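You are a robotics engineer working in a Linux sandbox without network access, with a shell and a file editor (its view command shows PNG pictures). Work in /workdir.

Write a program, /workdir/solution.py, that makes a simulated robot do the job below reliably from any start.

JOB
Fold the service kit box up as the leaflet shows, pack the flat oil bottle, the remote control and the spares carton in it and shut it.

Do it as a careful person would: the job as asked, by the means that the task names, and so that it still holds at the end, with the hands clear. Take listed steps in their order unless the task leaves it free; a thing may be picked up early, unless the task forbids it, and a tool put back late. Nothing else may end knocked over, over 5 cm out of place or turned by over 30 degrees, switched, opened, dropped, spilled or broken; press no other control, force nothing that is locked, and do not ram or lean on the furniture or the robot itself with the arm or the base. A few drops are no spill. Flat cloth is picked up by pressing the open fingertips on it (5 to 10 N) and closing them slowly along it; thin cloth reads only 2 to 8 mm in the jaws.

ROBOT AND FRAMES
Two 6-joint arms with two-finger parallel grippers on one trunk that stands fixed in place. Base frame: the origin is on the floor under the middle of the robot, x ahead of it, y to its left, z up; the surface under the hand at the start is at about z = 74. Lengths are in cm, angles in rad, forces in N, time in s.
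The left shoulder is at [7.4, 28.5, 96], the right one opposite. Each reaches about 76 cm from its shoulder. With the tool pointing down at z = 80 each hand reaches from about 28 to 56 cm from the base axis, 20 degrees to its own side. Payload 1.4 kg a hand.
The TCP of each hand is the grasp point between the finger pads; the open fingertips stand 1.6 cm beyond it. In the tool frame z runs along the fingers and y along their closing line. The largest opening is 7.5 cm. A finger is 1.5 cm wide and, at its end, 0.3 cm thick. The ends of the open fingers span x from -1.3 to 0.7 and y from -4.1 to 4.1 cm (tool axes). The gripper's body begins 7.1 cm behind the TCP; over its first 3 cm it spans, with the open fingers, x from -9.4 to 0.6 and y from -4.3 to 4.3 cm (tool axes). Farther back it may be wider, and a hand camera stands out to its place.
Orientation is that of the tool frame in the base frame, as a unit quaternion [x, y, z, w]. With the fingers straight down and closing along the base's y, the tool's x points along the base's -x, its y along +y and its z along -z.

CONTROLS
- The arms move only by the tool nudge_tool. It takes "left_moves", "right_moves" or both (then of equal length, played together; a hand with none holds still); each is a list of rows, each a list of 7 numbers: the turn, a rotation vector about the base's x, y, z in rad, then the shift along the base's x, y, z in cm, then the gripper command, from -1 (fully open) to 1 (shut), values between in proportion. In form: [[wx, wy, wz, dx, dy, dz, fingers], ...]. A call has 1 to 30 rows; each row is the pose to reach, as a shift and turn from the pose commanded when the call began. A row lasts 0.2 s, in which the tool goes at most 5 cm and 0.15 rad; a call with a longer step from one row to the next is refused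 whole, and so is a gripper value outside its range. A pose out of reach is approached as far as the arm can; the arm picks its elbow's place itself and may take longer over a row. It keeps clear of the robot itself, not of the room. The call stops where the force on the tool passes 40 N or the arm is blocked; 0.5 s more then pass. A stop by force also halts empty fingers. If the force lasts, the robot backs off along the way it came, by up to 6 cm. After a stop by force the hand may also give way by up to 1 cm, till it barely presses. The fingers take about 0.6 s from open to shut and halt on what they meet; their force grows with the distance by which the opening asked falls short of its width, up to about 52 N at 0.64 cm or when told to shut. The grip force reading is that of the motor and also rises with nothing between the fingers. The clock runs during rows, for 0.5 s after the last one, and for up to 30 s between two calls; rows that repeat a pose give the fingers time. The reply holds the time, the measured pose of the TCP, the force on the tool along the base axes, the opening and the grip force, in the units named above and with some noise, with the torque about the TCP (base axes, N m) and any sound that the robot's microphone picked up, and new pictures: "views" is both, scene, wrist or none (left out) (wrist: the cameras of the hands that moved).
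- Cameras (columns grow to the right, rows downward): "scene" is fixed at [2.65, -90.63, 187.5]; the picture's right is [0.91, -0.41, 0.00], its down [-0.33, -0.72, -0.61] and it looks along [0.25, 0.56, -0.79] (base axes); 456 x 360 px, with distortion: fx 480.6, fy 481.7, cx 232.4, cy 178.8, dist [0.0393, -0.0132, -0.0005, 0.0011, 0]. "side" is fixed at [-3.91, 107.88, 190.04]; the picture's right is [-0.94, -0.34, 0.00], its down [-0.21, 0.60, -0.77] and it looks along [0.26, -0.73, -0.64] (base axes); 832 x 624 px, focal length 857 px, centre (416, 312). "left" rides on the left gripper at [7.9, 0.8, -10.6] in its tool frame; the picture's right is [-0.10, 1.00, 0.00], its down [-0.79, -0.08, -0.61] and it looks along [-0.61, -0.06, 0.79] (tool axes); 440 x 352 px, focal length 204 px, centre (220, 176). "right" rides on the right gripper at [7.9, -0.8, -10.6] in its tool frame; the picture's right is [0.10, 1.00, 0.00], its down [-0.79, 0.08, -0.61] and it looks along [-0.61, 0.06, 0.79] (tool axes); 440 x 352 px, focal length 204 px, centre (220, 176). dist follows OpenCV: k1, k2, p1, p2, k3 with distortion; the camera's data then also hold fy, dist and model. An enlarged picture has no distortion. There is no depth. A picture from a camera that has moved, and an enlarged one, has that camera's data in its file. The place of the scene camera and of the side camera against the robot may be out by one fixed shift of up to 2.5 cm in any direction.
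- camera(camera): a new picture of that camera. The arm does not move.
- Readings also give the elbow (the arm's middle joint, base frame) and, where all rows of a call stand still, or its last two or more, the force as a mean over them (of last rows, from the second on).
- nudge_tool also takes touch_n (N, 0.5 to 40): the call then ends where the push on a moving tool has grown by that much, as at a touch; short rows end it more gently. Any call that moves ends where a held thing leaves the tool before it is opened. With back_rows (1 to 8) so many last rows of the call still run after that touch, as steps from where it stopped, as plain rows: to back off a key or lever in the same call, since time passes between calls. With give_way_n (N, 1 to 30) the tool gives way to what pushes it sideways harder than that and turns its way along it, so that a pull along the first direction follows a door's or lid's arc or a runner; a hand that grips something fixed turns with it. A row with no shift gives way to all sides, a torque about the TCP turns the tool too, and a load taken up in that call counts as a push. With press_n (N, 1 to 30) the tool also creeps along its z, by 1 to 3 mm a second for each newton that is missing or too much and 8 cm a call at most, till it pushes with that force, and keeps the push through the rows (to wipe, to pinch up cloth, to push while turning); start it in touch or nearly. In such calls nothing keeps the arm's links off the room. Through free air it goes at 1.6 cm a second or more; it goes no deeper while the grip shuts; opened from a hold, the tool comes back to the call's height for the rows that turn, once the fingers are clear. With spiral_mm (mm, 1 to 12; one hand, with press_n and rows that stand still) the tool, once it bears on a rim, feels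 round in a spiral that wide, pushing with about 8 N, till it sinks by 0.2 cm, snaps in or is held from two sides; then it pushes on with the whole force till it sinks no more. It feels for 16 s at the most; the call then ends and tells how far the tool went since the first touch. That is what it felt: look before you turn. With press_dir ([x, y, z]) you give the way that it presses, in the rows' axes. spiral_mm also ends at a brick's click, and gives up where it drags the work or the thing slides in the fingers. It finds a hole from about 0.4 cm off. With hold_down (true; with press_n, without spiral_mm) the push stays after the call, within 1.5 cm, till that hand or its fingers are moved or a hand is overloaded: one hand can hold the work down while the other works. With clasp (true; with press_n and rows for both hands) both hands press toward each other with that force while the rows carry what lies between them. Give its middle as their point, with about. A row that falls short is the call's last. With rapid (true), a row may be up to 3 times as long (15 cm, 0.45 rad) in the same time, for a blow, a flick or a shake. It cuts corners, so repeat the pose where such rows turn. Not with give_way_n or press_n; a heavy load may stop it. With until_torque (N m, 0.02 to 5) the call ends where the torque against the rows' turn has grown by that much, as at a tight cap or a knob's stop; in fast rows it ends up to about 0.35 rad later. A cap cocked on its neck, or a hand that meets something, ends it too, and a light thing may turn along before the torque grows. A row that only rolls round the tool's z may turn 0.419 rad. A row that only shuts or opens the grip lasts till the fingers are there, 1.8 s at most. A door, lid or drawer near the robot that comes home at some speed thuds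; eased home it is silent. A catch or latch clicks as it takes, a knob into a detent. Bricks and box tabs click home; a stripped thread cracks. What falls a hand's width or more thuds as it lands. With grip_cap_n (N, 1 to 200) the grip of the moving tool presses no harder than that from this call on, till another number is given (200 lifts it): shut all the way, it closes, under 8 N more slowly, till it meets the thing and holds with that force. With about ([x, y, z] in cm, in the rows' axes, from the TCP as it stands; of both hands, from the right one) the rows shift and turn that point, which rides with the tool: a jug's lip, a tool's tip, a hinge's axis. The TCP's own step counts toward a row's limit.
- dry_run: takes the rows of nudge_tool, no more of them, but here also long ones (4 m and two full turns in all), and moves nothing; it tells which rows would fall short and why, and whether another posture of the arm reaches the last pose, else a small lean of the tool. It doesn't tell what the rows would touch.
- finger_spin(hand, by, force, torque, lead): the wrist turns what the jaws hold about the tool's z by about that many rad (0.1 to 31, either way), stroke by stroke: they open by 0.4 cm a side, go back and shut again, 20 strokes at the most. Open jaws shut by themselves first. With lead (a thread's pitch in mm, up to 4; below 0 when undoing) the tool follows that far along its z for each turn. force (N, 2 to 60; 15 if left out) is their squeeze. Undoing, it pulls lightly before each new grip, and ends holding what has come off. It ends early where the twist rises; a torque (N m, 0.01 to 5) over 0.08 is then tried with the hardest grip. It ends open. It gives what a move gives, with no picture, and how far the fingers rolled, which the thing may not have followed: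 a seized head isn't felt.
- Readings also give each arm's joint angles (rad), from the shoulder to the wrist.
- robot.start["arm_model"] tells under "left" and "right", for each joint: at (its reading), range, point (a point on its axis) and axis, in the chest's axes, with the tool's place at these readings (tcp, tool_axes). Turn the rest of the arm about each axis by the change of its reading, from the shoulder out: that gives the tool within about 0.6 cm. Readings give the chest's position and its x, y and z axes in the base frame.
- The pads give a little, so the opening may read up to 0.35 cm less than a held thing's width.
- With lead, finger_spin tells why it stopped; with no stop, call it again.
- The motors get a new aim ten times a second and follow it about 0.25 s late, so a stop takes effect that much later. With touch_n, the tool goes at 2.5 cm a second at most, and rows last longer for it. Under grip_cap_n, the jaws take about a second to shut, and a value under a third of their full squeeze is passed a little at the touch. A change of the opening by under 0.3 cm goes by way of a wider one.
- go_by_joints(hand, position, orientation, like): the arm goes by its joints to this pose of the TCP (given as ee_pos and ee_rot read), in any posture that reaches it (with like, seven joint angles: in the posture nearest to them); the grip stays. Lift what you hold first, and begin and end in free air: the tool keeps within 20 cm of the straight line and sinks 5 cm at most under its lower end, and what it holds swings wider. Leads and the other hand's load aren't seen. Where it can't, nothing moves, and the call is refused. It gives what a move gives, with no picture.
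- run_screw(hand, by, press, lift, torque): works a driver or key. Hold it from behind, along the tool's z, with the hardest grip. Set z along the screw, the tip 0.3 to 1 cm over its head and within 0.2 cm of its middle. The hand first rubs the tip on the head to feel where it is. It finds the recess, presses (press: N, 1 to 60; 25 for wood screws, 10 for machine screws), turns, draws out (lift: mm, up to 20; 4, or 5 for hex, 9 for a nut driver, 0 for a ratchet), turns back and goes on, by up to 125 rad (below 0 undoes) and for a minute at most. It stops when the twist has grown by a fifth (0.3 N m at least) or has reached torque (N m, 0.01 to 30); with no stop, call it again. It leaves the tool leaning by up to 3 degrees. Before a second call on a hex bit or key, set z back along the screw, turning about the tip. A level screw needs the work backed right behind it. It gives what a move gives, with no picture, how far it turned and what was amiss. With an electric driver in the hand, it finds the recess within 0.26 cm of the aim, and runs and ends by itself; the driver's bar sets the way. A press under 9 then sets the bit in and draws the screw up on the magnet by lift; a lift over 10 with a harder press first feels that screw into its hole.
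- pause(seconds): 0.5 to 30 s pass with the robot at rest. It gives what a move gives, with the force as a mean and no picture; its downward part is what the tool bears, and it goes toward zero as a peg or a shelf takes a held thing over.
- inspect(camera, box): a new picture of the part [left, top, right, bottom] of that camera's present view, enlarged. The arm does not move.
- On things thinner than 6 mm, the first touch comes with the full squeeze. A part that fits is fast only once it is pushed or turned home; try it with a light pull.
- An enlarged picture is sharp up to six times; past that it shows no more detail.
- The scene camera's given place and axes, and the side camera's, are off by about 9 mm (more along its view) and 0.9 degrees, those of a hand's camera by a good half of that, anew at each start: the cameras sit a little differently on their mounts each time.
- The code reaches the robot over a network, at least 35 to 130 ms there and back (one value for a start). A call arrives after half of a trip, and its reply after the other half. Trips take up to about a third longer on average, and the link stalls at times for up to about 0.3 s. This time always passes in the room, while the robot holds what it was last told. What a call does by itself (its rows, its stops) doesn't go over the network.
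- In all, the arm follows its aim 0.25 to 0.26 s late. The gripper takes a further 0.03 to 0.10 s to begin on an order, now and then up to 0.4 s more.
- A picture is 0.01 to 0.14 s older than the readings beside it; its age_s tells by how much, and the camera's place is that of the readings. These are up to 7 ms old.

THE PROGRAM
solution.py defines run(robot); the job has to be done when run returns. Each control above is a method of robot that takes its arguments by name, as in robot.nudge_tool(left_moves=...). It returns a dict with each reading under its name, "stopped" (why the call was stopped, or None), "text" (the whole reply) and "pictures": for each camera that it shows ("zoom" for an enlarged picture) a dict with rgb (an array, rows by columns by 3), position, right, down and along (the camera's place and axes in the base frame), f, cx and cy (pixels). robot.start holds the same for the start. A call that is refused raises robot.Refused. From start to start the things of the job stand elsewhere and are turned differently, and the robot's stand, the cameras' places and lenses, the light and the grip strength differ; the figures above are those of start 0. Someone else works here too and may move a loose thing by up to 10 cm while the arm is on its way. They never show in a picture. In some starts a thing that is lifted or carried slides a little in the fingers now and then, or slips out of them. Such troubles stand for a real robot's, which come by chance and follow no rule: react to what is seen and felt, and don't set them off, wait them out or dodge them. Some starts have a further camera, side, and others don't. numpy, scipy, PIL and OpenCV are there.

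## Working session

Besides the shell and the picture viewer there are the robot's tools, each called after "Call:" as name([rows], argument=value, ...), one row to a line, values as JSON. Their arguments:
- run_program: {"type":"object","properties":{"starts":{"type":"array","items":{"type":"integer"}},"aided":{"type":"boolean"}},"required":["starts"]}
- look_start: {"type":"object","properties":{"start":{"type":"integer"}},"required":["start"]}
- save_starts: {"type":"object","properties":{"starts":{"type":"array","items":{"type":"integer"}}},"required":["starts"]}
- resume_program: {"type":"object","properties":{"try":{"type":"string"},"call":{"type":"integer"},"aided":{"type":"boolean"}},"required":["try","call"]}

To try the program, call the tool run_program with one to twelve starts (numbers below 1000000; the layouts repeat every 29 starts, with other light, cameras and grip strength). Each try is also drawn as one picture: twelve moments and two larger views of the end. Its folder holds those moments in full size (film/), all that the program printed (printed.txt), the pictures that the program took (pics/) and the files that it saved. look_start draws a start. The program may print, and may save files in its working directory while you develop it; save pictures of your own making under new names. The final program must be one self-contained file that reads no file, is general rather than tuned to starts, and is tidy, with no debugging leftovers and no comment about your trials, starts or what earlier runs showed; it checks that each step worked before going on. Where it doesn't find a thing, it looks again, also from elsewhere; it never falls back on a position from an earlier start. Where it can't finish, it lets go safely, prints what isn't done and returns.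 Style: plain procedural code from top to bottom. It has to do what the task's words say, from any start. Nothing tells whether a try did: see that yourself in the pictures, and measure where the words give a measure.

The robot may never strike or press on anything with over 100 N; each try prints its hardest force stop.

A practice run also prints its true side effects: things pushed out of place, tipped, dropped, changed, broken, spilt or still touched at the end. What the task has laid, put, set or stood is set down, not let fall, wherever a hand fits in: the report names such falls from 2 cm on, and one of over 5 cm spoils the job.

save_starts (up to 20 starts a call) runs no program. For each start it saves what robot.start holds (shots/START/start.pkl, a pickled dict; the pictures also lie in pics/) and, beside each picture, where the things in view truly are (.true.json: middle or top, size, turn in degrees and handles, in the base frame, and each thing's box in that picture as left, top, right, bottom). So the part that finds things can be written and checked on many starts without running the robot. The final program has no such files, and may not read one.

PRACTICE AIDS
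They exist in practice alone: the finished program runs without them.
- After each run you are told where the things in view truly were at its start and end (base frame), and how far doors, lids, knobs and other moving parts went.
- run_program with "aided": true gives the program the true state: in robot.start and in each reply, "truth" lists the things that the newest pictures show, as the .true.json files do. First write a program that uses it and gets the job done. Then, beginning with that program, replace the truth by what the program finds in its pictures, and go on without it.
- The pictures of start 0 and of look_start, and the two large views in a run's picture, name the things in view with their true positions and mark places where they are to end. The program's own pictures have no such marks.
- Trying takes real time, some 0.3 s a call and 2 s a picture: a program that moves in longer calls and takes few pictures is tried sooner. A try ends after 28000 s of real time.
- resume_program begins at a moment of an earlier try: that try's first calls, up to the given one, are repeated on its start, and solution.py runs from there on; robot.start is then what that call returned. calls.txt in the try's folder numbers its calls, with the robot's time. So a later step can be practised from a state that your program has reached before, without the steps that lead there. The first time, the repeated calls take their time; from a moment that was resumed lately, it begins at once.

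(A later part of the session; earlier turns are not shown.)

```bash
cd /workdir; cat dev/p4_fold.py; cat dev/p6_job.py
```

```text
# ---------------------------------------------------------------- sliding the box

def passage(target, share):
    """The estimates with the box part of the way to a target (x, y, turn); it turns first."""
    now = S['est']['box']
    return {**S['est'], 'box': now + (target - now) * vec(share, share, min(1.5 * share, 1))}


def crease(name):
    """A point of a panel's crease, its axis, the way the unfolded panel lies from it, and the inner normal there."""
    parent, point, axis, _ = PANELS[name]
    R, t = panel_frames(S['est'])[parent]
    return t + R @ vec(*point, 0), R @ axis, R @ cross(Z, axis), R[:, 2]


def askew(axis, out, tilt, lean, finger):
    """Fingers down across a crease: tilted over it, leaning along it, the given finger on the outside."""
    return turn(axis, tilt) @ turn(out, lean) @ tool_axes(-Z, finger * out)


def slide(target):
    """One hand presses on the base and the other on the lid, and they slide the card to the target."""
    change = target - S['est']['box']
    steps = 2 + int((np.linalg.norm(change[:2]) + 25 * abs(change[2])) / 3)

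    def way(hand, x, y, lean, swing):
        places = [origin + axes @ vec(x, y, CARD) for origin, axes in (box_frame(passage(target, k / steps)) for k in range(steps + 1))]
        goals = [aim(p, natural(hand, p, lean, 0, swing), f=-8 * Z) for p in places]
        for a, b in zip(goals, goals[1:]):
            b['f'] = b['f'] + capped(20 * (b['p'] - a['p']), 4)
        return goals

    ways = {}
    for hand, sign in zip(HANDS, (1, -1)):
        y = 21 if sign * box_dir(0, 1)[1] > 0 else -2
        xs = [x for x in (-7, -4, 0, 4, 7) if on_box(x, y)[0] > S['edge'] + 3]
        option = choose(way, (xs, (y,), (0, 0.2, 0.4, 0.6), (-0.25, 0, 0.25)),
                        lambda hand, x, y, lean, swing: 0.01 * abs(x) + 0.3 * lean ** 2 + 0.1 * abs(swing + 0.25 * sign), (hand,))[1]
        ways[hand] = way(hand, *option)
        say('slide', hand, option)
    withdraw()
    fly({hand: by_joints(hand, above(hand, ways[hand][0], 7)) for hand in HANDS})
    move(still=2, **{hand: [above(hand, way[0], 0.5), above(hand, way[0], 0.2), way[0]] for hand, way in ways.items()})
    if max(np.linalg.norm(miss(hand)) for hand in HANDS) > 1.6:
        raise Trouble('the hands did not come down on the card')
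    more = {hand: np.zeros(3) for hand in HANDS}
    for k in [*range(1, steps + 1), steps, steps, steps]:
        move(step=0.8, **{hand: {**way[k], 'f': way[k]['f'] + more[hand]} for hand, way in ways.items()}); trace('left'); trace('right')
        for hand in HANDS:
            more[hand] = capped(more[hand] - capped(0.9 * miss(hand) * vec(1, 1, 0), 2), 5)
        if k == steps and max(np.linalg.norm(miss(hand)[:2]) for hand in HANDS) < 0.5:
            break
    move(**{hand: [{'f': np.zeros(3)}, above(hand, way[-1], 7)] for hand, way in ways.items()})
    S['est']['box'] = target.copy()


def drag(target):
    """A hand takes one of the upright side walls and draws the box to the target."""
    def pose(hand, name, place, lean, finger, share, w=0.0):
        origin, axes = box_frame(passage(target, share))
        _, point, axis, _ = PANELS[name]
        return aim(origin + axes @ vec(point[0], place, 2.2), axes @ askew(axis, cross(Z, axis), 0, lean, finger), w)

    hand, option = choose(lambda hand, *o: [pose(hand, *o, share) for share in (0, 0.5, 1)],
                          (upright_sides(), (-3, 0), np.arange(-0.6, 0.61, 0.15), (1, -1)),
                          lambda hand, name, place, lean, finger: 0.01 * abs(place) + 0.2 * lean ** 2)
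    say('drag', hand, option)
    withdraw()
    start = pose(hand, *option, 0, 4.6)
    travel(hand, above(hand, start, 6))
    move(**{hand: start})
    move(still=4, grip_cap_n=30, **{hand: {'w': 0}})
    move(step=1.5, **{hand: [pose(hand, *option, share) for share in np.linspace(0.1, 1, 10)]}); trace(hand)
    settle(hand)
    move(still=2, grip_cap_n=200, **{hand: {'w': 3.4}})
    move(**{hand: above(hand, S['goal'][hand], 6)})
    S['est']['box'] = target.copy()


def upright_sides():
    return [name for name in ('side+', 'side-') if 68 < angle(name) < 105]


def bring(name=None):
    """Have the box at the work place; for a panel on the robot's side, with its crease over the bench."""
    target = S['place'].copy()
    inward = 9 if name is None else 12.2 if crease(name)[2][0] < -0.5 else 7
    target[0] = max(target[0], S['edge'] + inward)
    until(lambda: (np.abs(S['est']['box'] - target) < (1.2, 2.2, 0.09)).all(), None, drag if upright_sides() else slide, target)


# ---------------------------------------------------------------- folding

LENGTH = {'side': 4.82, 'wing': 4.05, 'flap': 3.92, 'inner': 4.64, 'front': 10.1}
# Force (N) at the free edge under which a crease gives way.
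YIELD = {'side': 4.7, 'wing': 5.2, 'flap': 7, 'inner': 5.5, 'front': 3}
# Points on the shut fingers, from their tips in tool axes.
SHUT = np.array([(x, side * np.interp(h, (0, 3, 7), (0.25, 0.7, 2.3)), -h) for h in np.arange(0, 7, 0.25)
                 for x in np.linspace(0.5, -0.5 - 0.87 * h, 5) for side in (1, -1)])
POSTURES = ((-0.15, 0.05, 0.25, 0.45, 0.65), np.arange(-1.8, 1.9, 0.3), (-0.5, -0.25, 0, 0.25, 0.5))


def springs_back(bent):
    """The angle at which a crease comes to rest after it was bent so far."""
    return 0.63 * (bent - 12)


def raised(name):
    """The angle by which a panel's free edge stands up, as seen from its crease."""
    if name != 'front':
        return angle(name)
    R, t = panel_frames(S['est'])['inner']
    at, _, out, up = crease('front')
    edge = t + R @ vec(0, -18.3, 0) - at
    return np.arctan2(edge @ up, edge @ out) / DEG


def break_crease(name, places):
    """One fingertip holds the flat card down inside the crease. The other finger grips the panel's cut edge,
    which sticks to it and comes up as the hand tilts over."""
    at, axis, out, up = crease(name)
    length, need = LENGTH[name.strip('+-')], YIELD[name.strip('+-')]
    inside = 6.7 - length

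    def pose(place, lean, finger, tilt, w, press=0.0, share=1.0):
        tip = at + place * box_dir(*np.abs(PANELS[name][2])) - inside * out + CARD / 2 * up
        goal = aim(tip, askew(axis, out, tilt * DEG, lean, finger), w + 0.6, -finger, -press * (Z + 0.24 * out))
        return {**goal, 'w': w, 'e': share * goal['e']}

    def span(tilt):
        lift = max(0.1 + inside * np.sin(tilt * DEG), 0)
        return np.sqrt(length ** 2 - lift ** 2) + inside * np.cos(tilt * DEG)

    hand, (*option, press, top) = choose(
        lambda hand, *o: [pose(*o[:3], -2, 7.4, o[3]), pose(*o[:3], o[4], 6, o[3])],
        (places, np.arange(-0.2, 0.21, 0.05), (1, -1), (20, 17.5, 15), (30, 21)),
        lambda hand, place, lean, finger, press, top: 0.01 * abs(place - np.mean(places)) + 10 * lean ** 2 - 0.03 * press - 0.005 * top)
    say('break', name, hand, option, press, top)
    withdraw()
    # The outer fingertip has to skim the bench: any higher it misses the edge, any lower it sticks there.
    dip = S['dip'].get(name, -2.9 + 0.7 * out @ outward(hand, at))
    shut = span(top) - 1.8
    travel(hand, above(hand, pose(*option, dip, 7.4), 6))
    for again in (True, False):
        start = pose(*option, dip, 7.4)
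        move(grip_cap_n=200, **{hand: [{'f': np.zeros(3), 'w': 7.4}, above(hand, start, 0.7)]})
        settle(hand)
        move(step=0.4, **{hand: [start, pose(*option, dip, 7.4, press, 0.8)]}); trace(hand)
        if not -1.2 < miss(hand)[2] < 1.2:
            raise Trouble('the fingers did not come down on the card')
        reply = move(still=6, grip_cap_n=2.5 * need, **{hand: {**pose(*option, dip, 6.4, press, 0.8), 'w': shut}}); trace(hand, 'dip %.1f' % dip)
        width, met = reply[hand + '_grip_width'], reply[hand + '_finger_force'] > 3
        sticks = met and not 5.85 < width < 6.72
        dip = S['dip'][name] = dip + (0.8 if sticks else -0.6)
        if met and not sticks or not again:
            break
    off = np.clip(width + 0.1 - span(0), -1, 0.3)
    move(**{hand: [{**pose(*option, tilt, span(tilt) + off, press), 'w': shut} for tilt in np.linspace(0, top, 1 + top // 3)]}); trace(hand)
    call('pause', seconds=2)
    move(step=0.7, **{hand: [pose(*option, top, OPEN, 10), pose(*option, 10, OPEN)]})
    move(grip_cap_n=200, **{hand: above(hand, pose(*option, 10, OPEN), 7)}, views=LAST); trace(hand)
    expect({'top': 10} if name == 'inner' else {name: 16})


def push_over(name, places, spots, force, upto):
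    """The other hand holds the card down while a finger gets under a panel's raised edge and takes it over."""
    at, axis, out, up = crease(name)
    length, need = LENGTH[name.strip('+-')], YIELD[name.strip('+-')]
    begin, felt = raised(name), np.zeros(3)
    need *= 1 if begin < 40 else 0.4
    lap = np.clip(length * np.sin(begin * DEG) - 0.2, 0.5, 1.4)

    def pose(place, tilt, lean, finger, a, off=0.0):
        ray, normal = turn(axis, a * DEG) @ out, turn(axis, a * DEG) @ up
        if a < 90:
            tip = length * ray - CARD / 2 * normal - np.interp(a, (45, 80), (lap, 1.4)) * up + off * out
            f = need * np.clip((a - begin) / max(begin + 5, 14), 0, 1) * normal - np.interp(a, (30, 60, 90), (7.5, 3.5, 0)) * ray
        else:
            tip, f = (length - 1.4) * ray - (CARD / 2 + off) * normal, need * (1.2 if 'side' in name else 1.45) * normal
        return aim(at + place * box_dir(*np.abs(PANELS[name][2])) + tip + felt, askew(axis, out, tilt, lean, finger),
                   6.5, finger, f * (off == 0))

    hand, option, hold = choose_pair(
        lambda hand, *o: [pose(*o, begin, 0.9), pose(*o, max(begin, 35)), pose(*o, 90), pose(*o, upto)],
        (places, (-0.06, -0.13, -0.2), np.arange(-0.6, 0.61, 0.15), (1, -1)),
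        lambda hand, place, tilt, lean, finger: 0.015 * abs(place - np.mean(places)) + 0.5 * lean ** 2 + 0.3 * tilt,
        spots, force, {name: 90}, {name: upto})
    say('push', name, hand, option, 'hold', held(hold))
    withdraw()
    take_hold(OTHER[hand], hold); trace(OTHER[hand])
    felt += S['felt'].get((name, hand), 0)
    start = pose(*option, begin, 1)
    travel(hand, above(hand, start, 7))
    move(**{hand: above(hand, start, 0.6)})
    settle(hand)
    if begin < 40:
        if begin < 20:
            floor = {**start, 'p': vec(*start['p'][:2], on_box(0, 0)[2] + start['p'][2] - (start['p'] + start['e'] * start['R'][:, 1])[2])}
            move(step=0.4, still=2, **{hand: {**floor, 'f': -3 * Z}}); trace(hand)
            felt[2] = np.clip(miss(hand)[2], 0, 0.6)
        edge = pose(*option, begin)
        move(step=0.35, still=2, views=V, **{hand: [pose(*option, begin, 1), {**edge, 'f': -2 * out}, {'f': -5 * out}]}); trace(hand)
        if begin < 28:
            felt += np.clip(miss(hand) @ out, -1, 0.8) * out
            S['felt'][name, hand] = felt
        move(step=0.5, views=V, **{hand: [pose(*option, begin + more) for more in (6, 14, 24)]}); trace(hand)
    else:
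        move(**{hand: start})
    last = 136 if 'side' in name else upto
    steps = [a for a in (35, 52, 68, 84, 100, 114, 126, 136, 145) if begin + (30 if begin < 40 else 5) < a < last - 3]
    push(hand, [pose(*option, a) for a in steps + [last, last]])
    for a, harder in ((140, 8), (144, 11), (upto, 13)) if upto > last else ():
        goal = pose(*option, a)
        move(step=0.5, still=3, views=V, **{hand: {**goal, 'f': harder * unit(goal['f'])}}); trace(hand)
        if np.linalg.norm(miss(hand)) > 3:
            raise Trouble('the %s hand lost its touch' % hand)
        if miss(hand) @ unit(goal['f']) > 0.8:
            break
    if upto > 100:
        call('pause', seconds=12); trace(OTHER[hand])
    back = np.linspace(upto, 0.55 * upto, 4)[1:]
    move(step=1, views=LAST, **{hand: [pose(*option, a, 0.1) for a in back] + [above(hand, pose(*option, back[-1] - 10, 1), 6)]}); trace(hand)
    let_go(OTHER[hand])
    expect({name: springs_back(upto)})


def fold_panel(name):
    """One step toward a folded panel: off the bench if it lies flat, and else over."""
    bring(name if name[-1] in '+-' else None)
    sign = 1 if '+' in name else -1
    places = {'side': (-5, -2.5, 0, 2.5, 5), 'wing': (19, 21, 23, 25), 'flap': (-3, 0, 3), 'front': (-2, 0, 2)}[name.strip('+-')]
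    if LENGTH[name.strip('+-')] * np.sin(min(raised(name), 90) * DEG) < 0.5:
        break_crease('inner' if name == 'front' else name, places)
    elif 'side' in name:
        push_over(name, places, spots_at(-sign * vec(0, 2, 4, 5.5), (-3, 0, 3)), 22, 148)
    elif 'wing' in name:
        push_over(name, (22, 25), spots_at(sign * vec(-4, -1, 2), (14.5, 17), (2 * sign, 18), 0.02), 17, 153)
    elif name == 'flap':
        push_over(name, (-4, 0, 4), spots_at((-5, 0, 5), (19, 21), (0, 22)), 19, 92)
    else:
        push_over(name, places, spots_at((-3, 0, 3), (-1, 1, 3, 5)), 22, 92)


def turn_ear(name):
    """The shut fingers go round the corner and take the ear in with them."""
    bring()
    sx, sy = (1 if '+' in name else -1), (1 if 'rear' in name else -1)
    begin, upto = angle(name), 152
    steps = [a for a in (8, 22, 38, 58, 78, 100, 120, 138) if begin < a < upto] + [upto, upto]
    frames = {a: panel_frames(with_angles({name: a}))[name] for a in (begin, 8, 22, 38, 58, 80, 90, 100, 120, *steps)}

    def touch(R, a):
        """The fingertips' place on the blank, and from there to the point of the fingers that meets the ear."""
        share = np.clip(a / 70, 0, 1)
        place = vec(sx * (11.3 + 1.7 * share), sy * (13.1 - 1.4 * share), 0)
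        points = SHUT @ R.T @ frames[a][0]
        points = points[(np.abs(place + points)[:, :2] < (14.85, 13.8)).all(1)]
        return place, points[points[:, 2].argmax()]

    def pose(hand, lean, roll, swing, a, off=0.0, force=0.0):
        R, (axes, origin) = natural(hand, on_box(sx * 10, sy * 9), lean, roll, swing), frames[a]
        place, lead = touch(R, a)
        return aim(origin + axes @ (place - (CARD / 2 + lead[2] + off) * Z), R, f=force * axes[:, 2])

    def cost(hand, lean, roll, swing):
        R = natural(hand, on_box(sx * 10, sy * 9), lean, roll, swing)
        high = max(abs(sum(touch(R, a))[0]) - 10.15 for a in (8, 22, 38))
        return 0.15 * (lean ** 2 + swing ** 2) + 0.3 * max(high - 2.3, 0) + 0.08 * touch(R, upto)[1][2]

    hand, option, hold = choose_pair(
        lambda hand, *o: [pose(hand, *o, begin, 1.2), pose(hand, *o, 58 if begin < 58 else 100), pose(hand, *o, upto)],
        POSTURES, cost, spots_at(-sx * vec(-4, 0, 4), -sy * vec(-2, 2, 6), price=0.005), 20)
    say('ear', name, hand, option, 'hold', held(hold))
    withdraw()
    take_hold(OTHER[hand], hold)
    start = pose(hand, *option, begin, 1.2)
    travel(hand, above(hand, start, 6))
    move(**{hand: start})
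    push(hand, [pose(hand, *option, a, 0, 1.5) for a in steps], most=6)
    call('pause', seconds=6)
    move(step=1, views=LAST, **{hand: [pose(hand, *option, a, 0.1) for a in (120, 90, 80)] + [above(hand, pose(hand, *option, 80), 6)]}); trace(hand)
    let_go(OTHER[hand])
    expect({name: springs_back(upto)})


def stand_up(name):
    """One fingertip holds the base down while the other finger presses a side wall upright."""
    bring(name)
    at, axis, out, up = crease(name)

    def pose(place, tilt, lean, finger, w, force=0):
        R = askew(axis, out, tilt, lean, finger)
        return aim(at + place * box_dir(0, 1) - 1.5 * out + CARD / 2 * up, R, w, -finger, -force * Z)

    hand, option = choose(lambda hand, *o: [pose(*o, 4.5, 10), above(hand, pose(*o, 4.5), 7)],
                          ((-2, 0, 2), (0.03, 0.1, 0.2, 0.3), np.arange(-0.6, 0.61, 0.15), (1, -1)),
                          lambda hand, place, tilt, lean, finger: 0.01 * abs(place) + 0.4 * lean ** 2 + 0.3 * tilt)
    say('stand', name, hand, option)
    withdraw()
    travel(hand, above(hand, pose(*option, 5), 8))
    move(**{hand: [pose(*option, 5), pose(*option, 5, 10)]}); trace(hand)
    shut = 1.5 * np.cos(option[1]) - 4.7 * np.sin(option[1]) - 0.2
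    move(step=0.5, still=4, grip_cap_n=4, **{hand: pose(*option, max(shut, 0.5), 10)}); trace(hand)
    move(step=0.7, grip_cap_n=200, **{hand: [pose(*option, 4.5, 10), pose(*option, 4.5)]})
    move(views=LAST, **{hand: above(hand, pose(*option, 4.5), 8)}); trace(hand)
    expect({name: 88})


def roll_front():
    """One finger raises the front wall and takes the inner wall over the ears; then both squeeze it home."""
    bring()
    axis, out = box_dir(-1, 0), box_dir(0, -1)
    now = vec(angle('front'), angle('top'), angle('inner'))

    def pose(place, lean, finger, angles, tilt, f, off=0.0):
        angles = np.maximum(angles, now * vec(0, 1, 1))
        R, t = panel_frames(with_angles(dict(zip(('front', 'top', 'inner'), angles))))['inner']
        tip = t + R @ vec(place, np.interp(sum(angles), (100, 150), (-16.0, -17.0)), -CARD / 2) + off * out
        w = np.interp(sum(angles), (80, 110), (2, 5.5))
        if sum(angles) > 190:
            w = (on_box(0, -8.3) - tip) @ out / np.cos(tilt * DEG)
        return aim(tip, askew(axis, out, tilt * DEG, lean, finger), w, -finger, box_dir(0, *f))

    def straddle(place, lean, finger, y, z, tilt, w, f):
        return aim(on_box(place, y, z), askew(axis, out, tilt * DEG, lean, finger), w, -finger, box_dir(0, *f))

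    def way(hand, *o):
        if now[1] + now[2] < 70:
            goals = [pose(*o, now, -25, (0, 0), 3.3), pose(*o, now, -25, (0, 0)),
                     pose(*o, (70, now[1] + 4, now[2] + 4), -22, (1.5, 0)), pose(*o, (87, now[1] + 9, now[2] + 9), -15, (3, -1)),
                     pose(*o, (90, 28, 16), -15, (4, -4)), pose(*o, (90, 52, 20), -15, (3, -6.5))]
        else:
            goals = [straddle(*o, y, 6.3, -25, 7, (f, 0)) for y, f in ((-8.5, 0), (-5, 1.5), (-2.1, 3))]
        return goals + [pose(*o, (90, 72, 22), -15, (2.5, -8)), pose(*o, (90, 90, 26), -15, (2.5, -8)),
                        pose(*o, (90, 95, 38), -12, (3, -8)), pose(*o, (90, 95, 55), -6, (3, -6))]

    def squeeze(*o):
        return [straddle(*o, y, z, 8, w, (2, -3)) for y, z, w in ((-5.5, 2.3, 3.4), (-6.1, 2, 2.1), (-6.7, 1.9, 1.4), (-7.3, 1.9, 0.68))]

    hand, option, hold = choose_pair(lambda hand, *o: way(hand, *o)[::2] + squeeze(*o)[::3],
                                     ((-1.5, 0, 1.5), np.arange(-0.45, 0.46, 0.15), (1, -1)),
                                     lambda hand, place, lean, finger: 0.01 * abs(place) + 0.5 * lean ** 2,
                                     spots_at((-3, 0, 3), (1, 3, 5, 7)), 22)
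    say('roll', hand, option, 'hold', held(hold))
    goals = way(hand, *option)
    withdraw()
    take_hold(OTHER[hand], hold); trace(OTHER[hand])
    travel(hand, above(hand, goals[0], 5))
    move(views=V, **{hand: goals[0]}); trace(hand)
    push(hand, goals[1:], gain=0.4)
    heard = ''
    for goal in squeeze(*option):
        heard += move(step=0.5, still=3, views=V, **{hand: goal})['text']; trace(hand)
    for stroke in range(3):
        if stroke and 'heard: click' not in heard:
            move(still=2, **{hand: {**straddle(*option, -7, 2, 8, 1.6, (1, 0))}})
            move(step=0.7, **{hand: straddle(*option, -7, 3, 8, 1.6, (1, 0))}); trace(hand)
        for cap, down in ((9, 3), (12, 10), (16, 16), (20, 22), (12, 22)):
            if 'heard: click' not in heard:
                heard += move(step=0.5, still=4, grip_cap_n=cap, views=V, **{hand: {'w': 0, 'f': box_dir(0, 1, -down)}})['text']; trace(hand)
    move(still=2, grip_cap_n=200, **{hand: {'w': 3, 'f': np.zeros(3)}})
    move(views=LAST, **{hand: above(hand, S['goal'][hand], 9)}); trace(hand)
    let_go(OTHER[hand])
    expect({'front': 90, 'top': 80, 'inner': 99})


def raise_back():
    """One hand takes the flap and lifts the lid and the back wall by it."""
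    bring()
    begin = max(angle('back'), 0)
    frames = {a: panel_frames(with_angles({'back': max(a, begin)}))['flap'] for a in range(0, 91, 10)}

    def pose(hand, place, lean, finger, first, top, a, w=0.0, force=0.0):
        axes, origin = frames[a]
        tilt = max(first, angle('flap') - 90 + a)
        return aim(origin + axes @ vec(place, 29.4, 0), askew(box_dir(1, 0), box_dir(0, 1), tilt * DEG, lean, finger), w,
                   f=force * turn(box_dir(1, 0), a * DEG) @ box_dir(0, 0.5, 1))

    hand, option, hold = choose_pair(
        lambda hand, *o: [pose(hand, *o, a) for a in (0, o[-1], 30)],
        ((-4, 0, 4), np.arange(-0.6, 0.61, 0.15), (1, -1), (-30, -22), (60, 70, 80, 90)),
        lambda hand, place, lean, finger, first, top: 0.005 * abs(place) + 0.3 * lean ** 2 + 0.003 * (first - top),
        spots_at((-4, 0, 4), (-3, 0)), 16)
    say('raise', hand, option, 'hold', held(hold))
    withdraw()
    take_hold(OTHER[hand], hold)
    start, top = pose(hand, *option, 0, 4), option[-1]
    start['p'] = start['p'] + box_dir(0, 0.5, 0.6)
    travel(hand, {**start, 'p': start['p'] - 6 * start['R'][:, 2]})
    move(**{hand: start}); trace(hand)
    move(still=5, grip_cap_n=25, **{hand: pose(hand, *option, 0)}); trace(hand)
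    move(step=1.2, **{hand: [pose(hand, *option, a, 0, 1.5) for a in range(10, top + 1, 10)]}); trace(hand)
    call('pause', seconds=8)
    move(step=1.2, **{hand: [pose(hand, *option, a) for a in range(top - 10, top // 2 - 5, -10)]}); trace(hand)
    move(still=2, grip_cap_n=200, **{hand: {'w': 4}})
    away = S['goal'][hand]['p'] - 5 * S['goal'][hand]['R'][:, 2]
    move(views=LAST, **{hand: [{'p': away}, {'p': away + 3 * Z}]}); trace(hand)
    let_go(OTHER[hand])
    expect({'back': 0.3 * top})


# ---------------------------------------------------------------- the job

LOOKOUTS = ((26, 22, 0.1, 0), (36, 24, 0.25, 0))
MORE_LOOKOUTS = ((24, 40, 0.2, 0.6), (38, 34, 0.5, 0.3), (36, 13, 0.3, 0), (44, 18, 0.55, 0))


def find_everything():
    withdraw()
    views = look_around(LOOKOUTS)
    withdraw()
    if not find_blank(views + [look('scene')]):
        views += look_around(MORE_LOOKOUTS)
        withdraw()
        if not find_blank(views):
            raise Trouble('the flat box is nowhere to be seen')
    survey()
    map_bench(views)
    for name in ITEMS:
        S['views'] = views
        seek(name)
    observe()


def make_room():
    S['place'] = choose_place()
    say('place', S['place'], 'edge', S['edge'], 'far', S['far'].min())
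    for name in ITEMS:
        until(lambda: S['items'][name] is not None and not in_the_way(footprint(name, S['items'][name]), S['place']).any(),
              None, park, name)


def fold_box():
    for name in ('side+', 'side-'):
        until(lambda: angle(name) > 81, name, fold_panel, name, tries=6)
    for name in ('ear+', 'ear-', 'rear+', 'rear-'):
        until(lambda: angle(name) > 76, name, turn_ear, name)
    for name in ('side+', 'side-'):
        until(lambda: angle(name) > 84.5, name, stand_up, name)
    until(lambda: raised('front') > 30, 'front', fold_panel, 'front', tries=6)
    for name in ('side+', 'side-'):
        until(lambda: angle(name) > 84.5, name, stand_up, name)
    until(lambda: angle('front') > 80 and angle('top') + angle('inner') > 160, 'front', roll_front)
    for name in ('rear+', 'rear-'):
        until(lambda: angle(name) > 78, name, turn_ear, name)
    for name, least in (('wing+', 84), ('wing-', 84), ('flap', 35)):
        until(lambda: angle(name) > least, name, fold_panel, name, tries=6)
    until(lambda: angle('back') + angle('lid') > 13, 'lid', raise_back)


def pack_box():
    for name in ITEMS:
        until(lambda: packed(name), None, pack, name, tries=6)


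def shut_box():
    until(lambda: angle('back') > 80 and angle('back') + angle('lid') > 172, 'lid', shut_lid, tries=TRIES)


def job(robot):
    start_estimates(robot.start)
    start_arms(robot)
    steps = [('finding the box and the things', find_everything), ('making room', make_room),
             ('folding the box', fold_box), ('packing it', pack_box), ('shutting it', shut_box)]
    try:
        while steps:
            steps[0][1]()
            steps.pop(0)
        withdraw()
        print('The box is folded, packed and shut.')
    except (Trouble, robot.Refused) as why:
        print('Stopped because %s. Not done: %s.' % (why, ', '.join(step[0] for step in steps)))
        say('STOPPED', why)
        release()
```

```bash
cd /workdir; cat dev/p5_pack.py; cat dev/lg.py dev/build.py dev/mock.py dev/reach.py; ps aux | grep python | head
```

```text
# ---------------------------------------------------------------- the things to be packed

# name: width, length, height, how far from its middle a fingertip may press on it, and its place in the box
ITEMS = {'oil bottle': (3.8, 10.7, 2.0, 1.5, (-5.9, 0)),
         'remote control': (3.6, 9.6, 1.7, 4.2, (5.9, 0)),
         'spares carton': (4.4, 6.6, 2.0, 2.3, (0, 3))}


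def footprint(name, pose, across=0.0, along=0.0):
    """Points on the bench under a thing at a pose (x, y, turn), with a border round it."""
    half = vec(ITEMS[name][0] / 2 + across, ITEMS[name][1] / 2 + along, 0)
    grid = np.array([(x, y, 0) for x in np.linspace(-1, 1, 5) for y in np.linspace(-1, 1, 7)]) * half
    return grid @ turn(Z, pose[2]).T + vec(*pose[:2], S['est']['table'][0])


def hover(hand, name, goal, heights):
    """Come down over a thing step by step and look at it each time; goal() gives the hand's goal from its pose."""
    for height in heights:
        for _ in range(3):
            before, wanted = S['items'][name], above(hand, goal(), height)
            if margin(hand, goal()) < -0.02:
                raise Trouble('the %s is out of reach' % name)
            far = np.linalg.norm(wanted['p'] - S['goal'][hand]['p']) > 8
            views = wrist_views(travel(hand, wanted, 'wrist') if far else move(views='wrist', **{hand: wanted}))
            found = find_item(name, views, before)
            if found is None:
                S['items'][name] = None
                raise Trouble('the %s is not where it was' % name)
            found[2] = before[2] + (found[2] - before[2] + np.pi / 2) % np.pi - np.pi / 2
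            S['items'][name] = found
            if np.linalg.norm(found[:2] - before[:2]) < 0.25 * height:
                break


def draw_in(name):
    """The shut fingertips press on a thing that lies far off and draw it nearer."""
    def spot(hand):
        x, y, turned = S['items'][name]
        ends = [vec(x, y, S['est']['table'][0] + ITEMS[name][2]) + way * ITEMS[name][3] * turn(Z, turned)[:, 1] for way in (1, -1)]
        return min(ends, key=lambda p: np.linalg.norm(p - SHOULDER[hand]))

    def way(hand, lean, roll):
        p = spot(hand)
        out = outward(hand, p)
        length = np.clip((p - SHOULDER[hand]) @ out - 43, 4, 22)
        R = natural(hand, p, lean, roll)
        return [aim(p + 0.25 * Z, R, f=-7 * Z), aim(p + 0.25 * Z - length * out, R, f=-7 * Z - 2 * out)]

    hand = 'left' if S['items'][name][1] > 0 else 'right'
    option = choose(way, (np.arange(0, 1.11, 0.1), (-1.57, -1.2, 0, 1.2, 1.57)), lambda hand, lean, roll: 0.3 * lean ** 2, (hand,))[1]
    say('draw', name, hand, option)
    withdraw()
    hover(hand, name, lambda: way(hand, *option)[0], (7, 2.5))
    first, last = way(hand, *option)
    move(**{hand: above(hand, first, 0.8)})
    settle(hand)
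    move(step=0.5, still=2, **{hand: first}); trace(hand)
    move(step=1, **{hand: [{'f': last['f']}, last]}); trace(hand)
    let_go(hand)
    S['items'][name] = S['items'][name] + (last['p'] - first['p']) * vec(1, 1, 0)
    withdraw()
    seek(name)


def grip_pose(pose, z, way, lean, w, swing=0.0):
    """Fingers across a thing that lies at a pose (x, y, turn) on a surface at height z."""
    R = tool_axes(-Z, way * turn(Z, pose[2])[:, 0]) @ turn(X, swing) @ turn(Y, lean)
    return aim(vec(*pose[:2], z + 0.45 + 0.5 * abs(lean)) + 0.6 * np.tan(lean) * unit(R[:, 0] * vec(1, 1, 0)), R, w)


def carry(name, target, z):
    """Take a thing across its width and set it down at a target (x, y, turn) on a surface at height z."""
    width = ITEMS[name][0]

    def ends(hand, first, second, lean, swing):
        return [grip_pose(S['items'][name], S['est']['table'][0], first, lean, width + 2.6, swing),
                grip_pose(target, z, second, lean, width + 1)]

    if S['items'][name] is None:
        seek(name)
    try:
        hand, option = choose(ends, ((1, -1), (1, -1), np.arange(-0.45, 0.46, 0.15), (-0.15, 0, 0.15)),
                              lambda hand, first, second, lean, swing: 0.3 * lean ** 2 + 3 * swing ** 2)
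    except Trouble:
        return draw_in(name)
    say('carry', name, hand, option)
    withdraw()
    hover(hand, name, lambda: ends(hand, *option)[0], (8, 2.8))
    take, put = ends(hand, *option)
    settle(hand)
    move(step=0.8, **{hand: take}); trace(hand)
    if miss(hand)[2] > 0.8:
        raise Trouble('a finger came down on the %s' % name)
    move(still=5, grip_cap_n=25, **{hand: {'w': 0}}); trace(hand)
    holds = lambda: abs(S['reply'][hand + '_grip_width'] - width + 0.15) < 0.6
    if not holds():
        raise Trouble('the fingers missed the %s' % name)
    S['carrying'], S['items'][name] = hand, None
    move(**{hand: above(hand, {**take, 'w': 0}, 3.5)})
    if holds():
        travel(hand, above(hand, {**put, 'w': 0}, 3.5)); trace(hand)
    if not holds():
        raise Trouble('the %s slipped out of the fingers' % name)
    settle(hand)
    move(step=0.8, **{hand: [{**put, 'w': 0}, {'f': -3 * Z}]}); trace(hand)
    S['carrying'], S['items'][name] = None, target.copy()
    move(still=3, grip_cap_n=200, **{hand: {'w': put['w'], 'f': np.zeros(3)}})
    views = wrist_views(move(views='wrist', **{hand: above(hand, put, 9)})); trace(hand)
    S['items'][name] = find_item(name, views, target)


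def seek(name):
    """Find a thing again: in the last pictures, or else from more and more places."""
    for stations in ((), LOOKOUTS, MORE_LOOKOUTS):
        if stations:
            withdraw()
        S['items'][name] = find_item(name, look_around(stations) if stations else S.pop('views', []))
        if S['items'][name] is not None:
            return
    raise Trouble('the %s is nowhere to be seen' % name)


def in_the_way(points, place):
    """Which of the points the blank passes over on its way to the work place, or the fingers do there."""
    hit = np.zeros(len(points), bool)
    for share in np.linspace(0, 1, 9):
        origin, axes = box_frame(passage(place, share))
        x, y, _ = ((points - origin) @ axes).T
        for half, low, high in ((15, -13.5, 13.5), (13.5, 13.5, 27), (9.8, -18.6, 32)) + ((6, -22.5, 35.5), (17.5, -15.5, 26)) * int(share):
            hit |= (np.abs(x) < half) & (y > low) & (y < high)
    return hit


def choose_place():
    """Where to work on the box: square to the robot, within both arms' reach, and with few things in the way."""
    turned = np.pi * np.round(S['est']['box'][2] / np.pi)
    x = min(np.clip(S['edge'] + 13, 38, 40), S['far'][np.abs(MAP_Y) < 28].min() - 17)
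    places = [vec(x, y * np.cos(turned), turned) for y in (-9, -11, -7, -13, -5)]
    return min(places, key=lambda place: sum(in_the_way(footprint(n, pose), place).any() for n, pose in S['items'].items()))


def park(name):
    """Put a thing down on a free part of the bench, out of the box's way."""
    if S['items'][name] is None:
        seek(name)
    now = S['items'][name]
    shoulder = SHOULDER['left' if now[1] > 0 else 'right']
    others = np.vstack([footprint(n, pose) for n, pose in S['items'].items() if n != name and pose is not None] + [np.zeros(3)])
    places = [vec(x, shoulder[1] + y, turned) for x in range(24, 54, 2) for y in range(-22, 23, 2) for turned in (0, np.pi / 2)]
    places.sort(key=lambda p: abs(np.linalg.norm(p[:2] - shoulder[:2]) - 36) + 0.5 * np.linalg.norm(p[:2] - now[:2]))
    for place in places:
        points = footprint(name, place, 2.5, 1)
        cells = np.int32((points[:, :2] - (MAP_X[0], MAP_Y[0])) / 0.5)
        if (S['free'][cells[:, 0], cells[:, 1]].all() and np.linalg.norm(place[:2] - shoulder[:2]) < 50
                and cdist(points, others).min() > 2 and not in_the_way(points, S['place']).any()):
            say('park', name, place)
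            return carry(name, place, S['est']['table'][0])
    raise Trouble('there is no free place for the %s' % name)


def pack(name):
    bring()
    carry(name, vec(*on_box(*ITEMS[name][4])[:2], S['est']['box'][2]), on_box(0, 0, CARD)[2])


def packed(name):
    if S['items'][name] is None:
        return False
    origin, axes = box_frame()
    return (np.abs((footprint(name, S['items'][name]) - origin) @ axes)[:, :2] < (10.8, 8.8)).all()


# ---------------------------------------------------------------- shutting

def lid_angles(total, flap=None):
    """The lid turned by a total angle from lying flat: first the back wall rises, then the lid bends."""
    return {'back': min(total, 90), 'lid': max(total - 90, 0), 'flap': angle('flap') if flap is None else flap}


def bear_on(frame, place, R, edge):
    """Where the shut fingers' tips are when they touch a lid panel from outside, over a place on it,
    and how far they then stand off the card."""
    axes, origin = frame
    points = SHUT @ R.T @ axes
    lead = points[(place[1] + points[:, 1] > edge[0]) & (place[1] + points[:, 1] < edge[1]), 2].max()
    return origin + axes @ vec(*place, -CARD / 2 - lead), lead


def lower_lid(upto=145):
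    """The shut fingers take the lid up and over while the other hand holds the front wall down."""
    begin = min(angle('back') + angle('lid'), upto - 1)
    frames = {a: panel_frames(with_angles(lid_angles(a)))['lid'] for a in (30, 45, 60, 75, 90, 105, 118, 130, 138, upto)}
    frames[begin] = panel_frames(S['est'])['lid']

    def pose(hand, lean, roll, swing, a, force=2.0):
        R = natural(hand, on_box(0, 5), lean, roll, swing)
        tip, lead = bear_on(frames[a], (0, np.interp(a, (20, 60, 110, 145), (26.9, 26.0, 26.0, 24))), R, (13, 28.3))
        return {**aim(tip, R, f=force * frames[a][0] @ vec(0, -np.interp(a, (30, 60), (1.5, 0)), 1)), 'lead': lead}

    hand, option, hold = choose_pair(
        lambda hand, *o: [pose(hand, *o, a) for a in (begin, 90, 118, upto)], POSTURES,
        lambda hand, lean, roll, swing: 0.15 * (lean ** 2 + swing ** 2) + 0.1 * pose(hand, lean, roll, swing, 90)['lead'],
        [(0.003 * abs(x), on_box(x, -7.95, 5.1)) for x in (-6, -3, 0, 3, 6)], 12, lid_angles(118), lid_angles(132), lid_angles(upto))
    say('lower', hand, option, 'hold', held(hold))
    withdraw()
    take_hold(OTHER[hand], hold); trace(OTHER[hand])
    start = pose(hand, *option, begin, 0)
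    start['p'] = start['p'] + box_dir(0, 4)
    travel(hand, above(hand, start, 6))
    move(**{hand: start})
    for part in ((begin, 30, 45, 60, 75), (90, 105, 118), (130, 138, upto)):
        way = [pose(hand, *option, a) for a in part if a >= begin]
        if way:
            move(step=1.2, views=V, **{hand: way}); trace(hand)
    call('pause', seconds=8)
    back_off(OTHER[hand], 6)
    expect(lid_angles(upto))
    return hand


def stand_behind(hand):
    """The shut fingers stand on the bench against the back wall, as a post. Returns their goal."""
    def post(hand, lean, roll, swing, force=0.0):
        R = natural(hand, on_box(0, 9), lean, roll, swing)
        points = SHUT @ R.T @ box_frame()[1]
        lead = [-points[(points[:, 2] > low) & (points[:, 2] < 4.9), 1].min() for low in (-9, 3.9)]
        return {**aim(on_box(0, 8.5 + lead[0], -points[:, 2].min()), R, f=force * box_dir(0, -0.2, -1)), 'lead': lead}

    card = card_balls()[0]
    card = card[card[:, 2] > on_box(0, 0, 6.5)[2]], 0.3
    posts = ranked(hand, lambda hand, *o: [post(hand, *o, 20)], POSTURES,
                   lambda hand, *o: 0.2 * (o[0] ** 2 + o[2] ** 2) + 0.1 * post(hand, *o)['lead'][0] - 0.5 * np.diff(post(hand, *o)['lead'])[0])
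    option = next((f[1] for f in posts if gap(arm_balls(hand, f[2][0]), card) > 0), None)
    if option is None:
        raise Trouble('there is no room behind the box')
    stand = post(hand, *option)
    say('post', option, stand['lead'], stand['R'][:, 2])
    near = lambda y, z: above(hand, {**stand, 'p': stand['p'] + box_dir(0, y)}, z)
    move(**{hand: [near(2, 14), near(2.5, 8), near(1.5, 0.6), near(0, 0.5)]})
    settle(hand)
    move(still=2, **{hand: [stand, post(hand, *option, 20)]}, views=V); trace(hand)
    S['est']['box'] = S['est']['box'] + box_dir(0, 0.2)
    return [near(0, 0), near(2, 1), near(2, 9)]


def tuck_flap(rear):
    """The front hand takes the lid over, with one fingertip on the flap and the other on the lid itself.
    It presses the flap in and leads it down behind the front wall, while the rear hand stands behind the box."""
    front, rests, now, width = OTHER[rear], angle('flap'), 90 + angle('lid'), 3.6

    def pose(hand, place, lean, finger, tilt, a, b, push=(0, 0), off=0.0):
        R, frames = askew(box_dir(1, 0), box_dir(0, -1), tilt * DEG, lean, finger), panel_frames(with_angles(lid_angles(a, b)))
        across, (axes, origin) = -finger * width * R[:, 1], frames['flap']
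        low = min((across @ -frames['lid'][0][:, 2] - CARD / 2) / np.sin(b * DEG), 2.4)
        tip = origin + axes @ vec(place, 28.27 + low, -CARD / 2 - off)
        return aim(tip + 0.5 * abs(lean) * Z, R, width, finger, box_dir(0, *push))

    def press(hand, place, lean, finger, tilt, a, force):
        R = askew(box_dir(1, 0), box_dir(0, -1), tilt * DEG, lean, finger)
        axes, origin = panel_frames(with_angles(lid_angles(a)))['lid']
        return aim(origin + axes @ vec(place, 25.2, -CARD / 2) + 0.5 * abs(lean) * Z, R, width, -finger, -force * Z)

    busy = arm_balls(rear, S['goal'][rear])
    options = ranked(front, lambda hand, *o: [pose(hand, *o, now, rests), pose(hand, *o[:3], 25, 165, 112, (5, -3)), press(hand, *o[:3], -8, 180, 10)],
                     ((-3, 0, 3), np.arange(-0.45, 0.46, 0.15), (1, -1), (25, 35, 45)),
                     lambda hand, place, lean, finger, tilt: 0.01 * abs(place) + 0.4 * lean ** 2 + 0.003 * tilt)
    option = next((f[1] for f in options if gap(arm_balls(front, f[2][0]), busy) > 1.5), None)
    if option is None:
        raise Trouble('the flap cannot be reached')
    say('tuck', option)
    start = pose(front, *option, now, rests, off=2)
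    move(**{front: [{**start, 'p': start['p'] + box_dir(0, -7, 1)}, {'p': start['p'] + box_dir(0, -2, 1)}]}, views=V); trace(front)
    move(step=1, **{front: [pose(front, *option, now, rests, off=1), pose(front, *option, now + 3, rests + 8, (2, -3))]}, views=V); trace(front)
    back_off(rear, 5)
    away, option = stand_behind(rear), option[:3]
    push(front, [pose(front, *option, 25, *step) for step in
                 ((150, 72, (3, -3)), (153, 90, (4, -3)), (156, 104, (5, -3)), (160, 112, (5, -3)), (164, 113, (5, -3)),
                  (168, 112, (5, -3)), (171, 106, (4, -3)))], most=14)
    peek()
    push(front, [press(front, *option, *step) for step in ((20, 173, 2), (10, 176, 2), (-2, 178, 2), (-8, 180, 2), (-8, 180, 2))], most=14)
    call('pause', seconds=10)
    peek()
    move(**{rear: away}, views=V); trace(rear)
    move(step=0.7, **{front: [{'f': np.zeros(3)}, above(front, S['goal'][front], 0.7)]}, views=V); trace(front)
    move(step=0.7, **{front: above(front, S['goal'][front], 6)}, views=V); trace(front)
    expect({'back': 90, 'lid': 90, 'flap': 90})


def shut_lid():
    bring()
    tuck_flap(lower_lid())
import sys,glob,pickle
exec(''.join(open(f).read() for f in sorted(glob.glob('/workdir/dev/p[0-9]_*.py')))+open('/workdir/dev/d0.py').read())
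np.set_printoptions(suppress=True,linewidth=200,precision=2)
def load(run_): return pickle.load(open(run_+'/log.pkl','rb'))
STD=('stopped','truth','pics','time_s','chest position','chest axes')
if __name__=='__main__':
  for n,name,kw,r,st in load(sys.argv[1]):
    if int(sys.argv[2])<=n<=int(sys.argv[3]):
        s=pickle.loads(st)
        print(n,name,r.get('time_s'),{k:v for k,v in r.items() if k not in STD and not (k.split('_')[0] in HANDS and k.split('_',1)[1] in('ee_pos','ee_rot','ft_force','ft_torque','grip_width','finger_force','joint angles','elbow','mean force'))})
        for h in HANDS:
            if h+'_moves' in kw: print('   ',h,len(kw[h+'_moves']),'cmd',s['cmd'][h][0],'read',r[h+'_ee_pos'],'q',read_joints(h,r),'dq',1000*(solve_arm(h,*s['cmd'][h])[0]-read_joints(h,r)),'F',r[h+'_ft_force'],r[h+'_ft_torque'])
"""build.py exp.py [run_dir call]  -> solution.py"""
import sys,glob,pickle,base64
src=''.join(open(f).read() for f in sorted(glob.glob('/workdir/dev/p[0-9]_*.py')))+open('/workdir/dev/d0.py').read()
res='None'
if len(sys.argv)>2:
    L=pickle.load(open(sys.argv[2]+'/log.pkl','rb')); n=int(sys.argv[3])
    off=L[-1][0]-int(open(sys.argv[2]+'/calls.txt').read().strip().split('\n')[-1].split()[0])
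    st=pickle.loads([l for l in L if l[0]==n+off][0][4]); st['n']=n; print('offset',off,[l[1] for l in L if l[0]==n+off])
    res=repr(base64.b64encode(pickle.dumps(st)).decode())
src+='\nRESUME = '+res+'\n'+open(sys.argv[1]).read()
compile(src,'solution.py','exec')
open('/workdir/solution.py','w').write(src)
"""kinematic mock: python3 dev/mock.py start  (uses solution.py)"""
import sys,pickle,json,glob,os,time
sys.path.insert(0,'/workdir/dev')
from lay import layout
def load(path='/workdir/solution.py'):
    G={}; exec(compile(open(path).read(),path,'exec'),G); return G
class Mock:
    class Refused(Exception): pass
    def __init__(s,G,n):
        s.G=G; s.start=pickle.load(open('/workdir/shots/%d/start.pkl'%n,'rb')); s.start['truth']=list(layout(n).values()); s.r=dict(s.start); s.t=0; s.calls=0
    def nudge_tool(s,**k):
        G=s.G; np=G['np']; S=G['S']; r=dict(s.r); r['stopped']=None; r['text']='heard: click' if k.get('grip_cap_n')==14 else ''; r['truth']=[]; r['pictures']={}
        for h in G['HANDS']:
            if h+'_moves' in k:
                q=S['want'][h].copy(); w=S['goal'][h]['w']
                if k.get('grip_cap_n')==25 and S['goal'][h]['p'][2]<75.1 and abs(S['goal'][h]['R'][2,1])<.3: s.hold=h,(4.2 if h=='left' else 3.6)
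                if k.get('grip_cap_n')==200: s.hold=None
                if getattr(s,'hold',None) and s.hold[0]==h: w=s.hold[1]
                if h=='left': q=(q-[0,0,0,0,np.pi,0])*[-1,1,1,1,-1,-1]
                r[h+'_joint angles']=[q[0],q[1],0,*q[2:]]; r[h+'_grip_width']=round(w,2); n=len(k[h+'_moves']); r[h+'_finger_force']=10
                if k.get('views'): r['pictures'][h]={}
        s.t+=0.2*n+0.7; s.calls+=1; r['time_s']=s.t; s.r=r
        g=G['gap'](*[G['arm_balls'](h,S['goal'][h]) for h in G['HANDS']])
        if g<1: G['say']('ARMS',g)
        return r
    def go_by_joints(s,**k): return s.r
    def pause(s,seconds): s.t+=seconds; return s.r
    def inspect(s,**k): return {**s.r,'pictures':{'zoom':{}}}
    def camera(s,**k): return {**s.r,'pictures':{k['camera']:{}}}
if __name__=='__main__':
    d='/workdir/tmp/m%s'%sys.argv[1]; os.makedirs(d,exist_ok=True); os.chdir(d); open('out.txt','w').close()
    G=load(); G['MOCK']=True
    m=Mock(G,int(sys.argv[1]))
    if len(sys.argv)>2:
        L=pickle.load(open('/workdir/'+sys.argv[2]+'/log.pkl','rb')); m.r=[l for l in L if l[0]<=int(sys.argv[3]) and 'left_ee_pos' in l[3]][-1][3]; m.r['text']=''; m.r['pictures']={}; m.start=m.r
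    t=time.time(); G['run'](m); print(open('out.txt').read(), 'cpu %.1f'%(time.time()-t),'sim %.0f'%m.t,'calls',m.calls)
"""reach.py file op... : which box places suit each step"""
import sys,os,copy
sys.path.insert(0,'/workdir/dev')
from mock import *
G=load(sys.argv[1]); G['MOCK']=True; os.makedirs('/workdir/tmp/mr',exist_ok=True); os.chdir('/workdir/tmp/mr')
np=G['np']; S=G['S']; msgs=[]; G['say']=lambda *a: msgs.append(a); G['bring']=lambda *a: None; G['peek']=lambda *a: None
sides={'side+':86,'side-':86}; ears={**sides,'ear+':85,'ear-':85,'rear+':85,'rear-':85}; fr={**ears,'front':90,'top':80,'inner':100}; wings={**fr,'wing+':88,'wing-':88}
OPS={'bside+':({},'fold_panel','side+'),'bside-':({'side+':86},'fold_panel','side-'),'side+':({'side+':14},'fold_panel','side+'),'side-':({'side+':86,'side-':20},'fold_panel','side-'),
'ear+':(sides,'turn_ear','ear+'),'ear-':(sides,'turn_ear','ear-'),'rear+':(sides,'turn_ear','rear+'),'rear-':(sides,'turn_ear','rear-'),'up+':(ears,'stand_up','side+'),'up-':(ears,'stand_up','side-'),
'bfront':(ears,'fold_panel','front'),'front':({**ears,'top':9},'fold_panel','front'),'roll':({**ears,'front':42,'top':12,'inner':5},'roll_front'),
'bwing+':(fr,'fold_panel','wing+'),'wing+':({**fr,'wing+':14},'fold_panel','wing+'),'bwing-':(fr,'fold_panel','wing-'),'wing-':({**fr,'wing+':88,'wing-':22},'fold_panel','wing-'),
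'bflap':(wings,'fold_panel','flap'),'flap':({**wings,'flap':22},'fold_panel','flap'),'back':({**wings,'flap':48},'raise_back'),'shut':({**wings,'flap':48,'back':22},'shut_lid')}
for op in sys.argv[2:] or OPS:
    ang,f,*args=OPS[op]; line=[]
    for x in (35.5,38,40.5,43):
        cell=''
        for y in (-14,-11.5,-9,-6.5,-4):
            bad=0
            for yaw in (-.07,.07):
                S.clear(); m=Mock(G,7); G['start_estimates'](m.start); G['start_arms'](m); S.update(edge=x-13,cams={},T={}); S['est']['box']=np.array([x,y,yaw]); S['est']['table'][0]=74
                S['far']=np.full(len(G['MAP_Y']),x+24.); G['withdraw'](); G['expect'](ang); msgs.clear()
                try: G[f](*args); G['withdraw'](); c='a' if any(k[0]=='ARMS' for k in msgs) else '.'
                except G['Trouble'] as e: c='x' if 'cannot reach [' not in str(e) else 'r'
                cell+=c
            cell+=' '
        line.append(cell)
    print(op.ljust(7),'| '.join(line),flush=True)
agent    10099  0.0  0.0   4320  2656 ?        S    21:31   0:00 grep python
```

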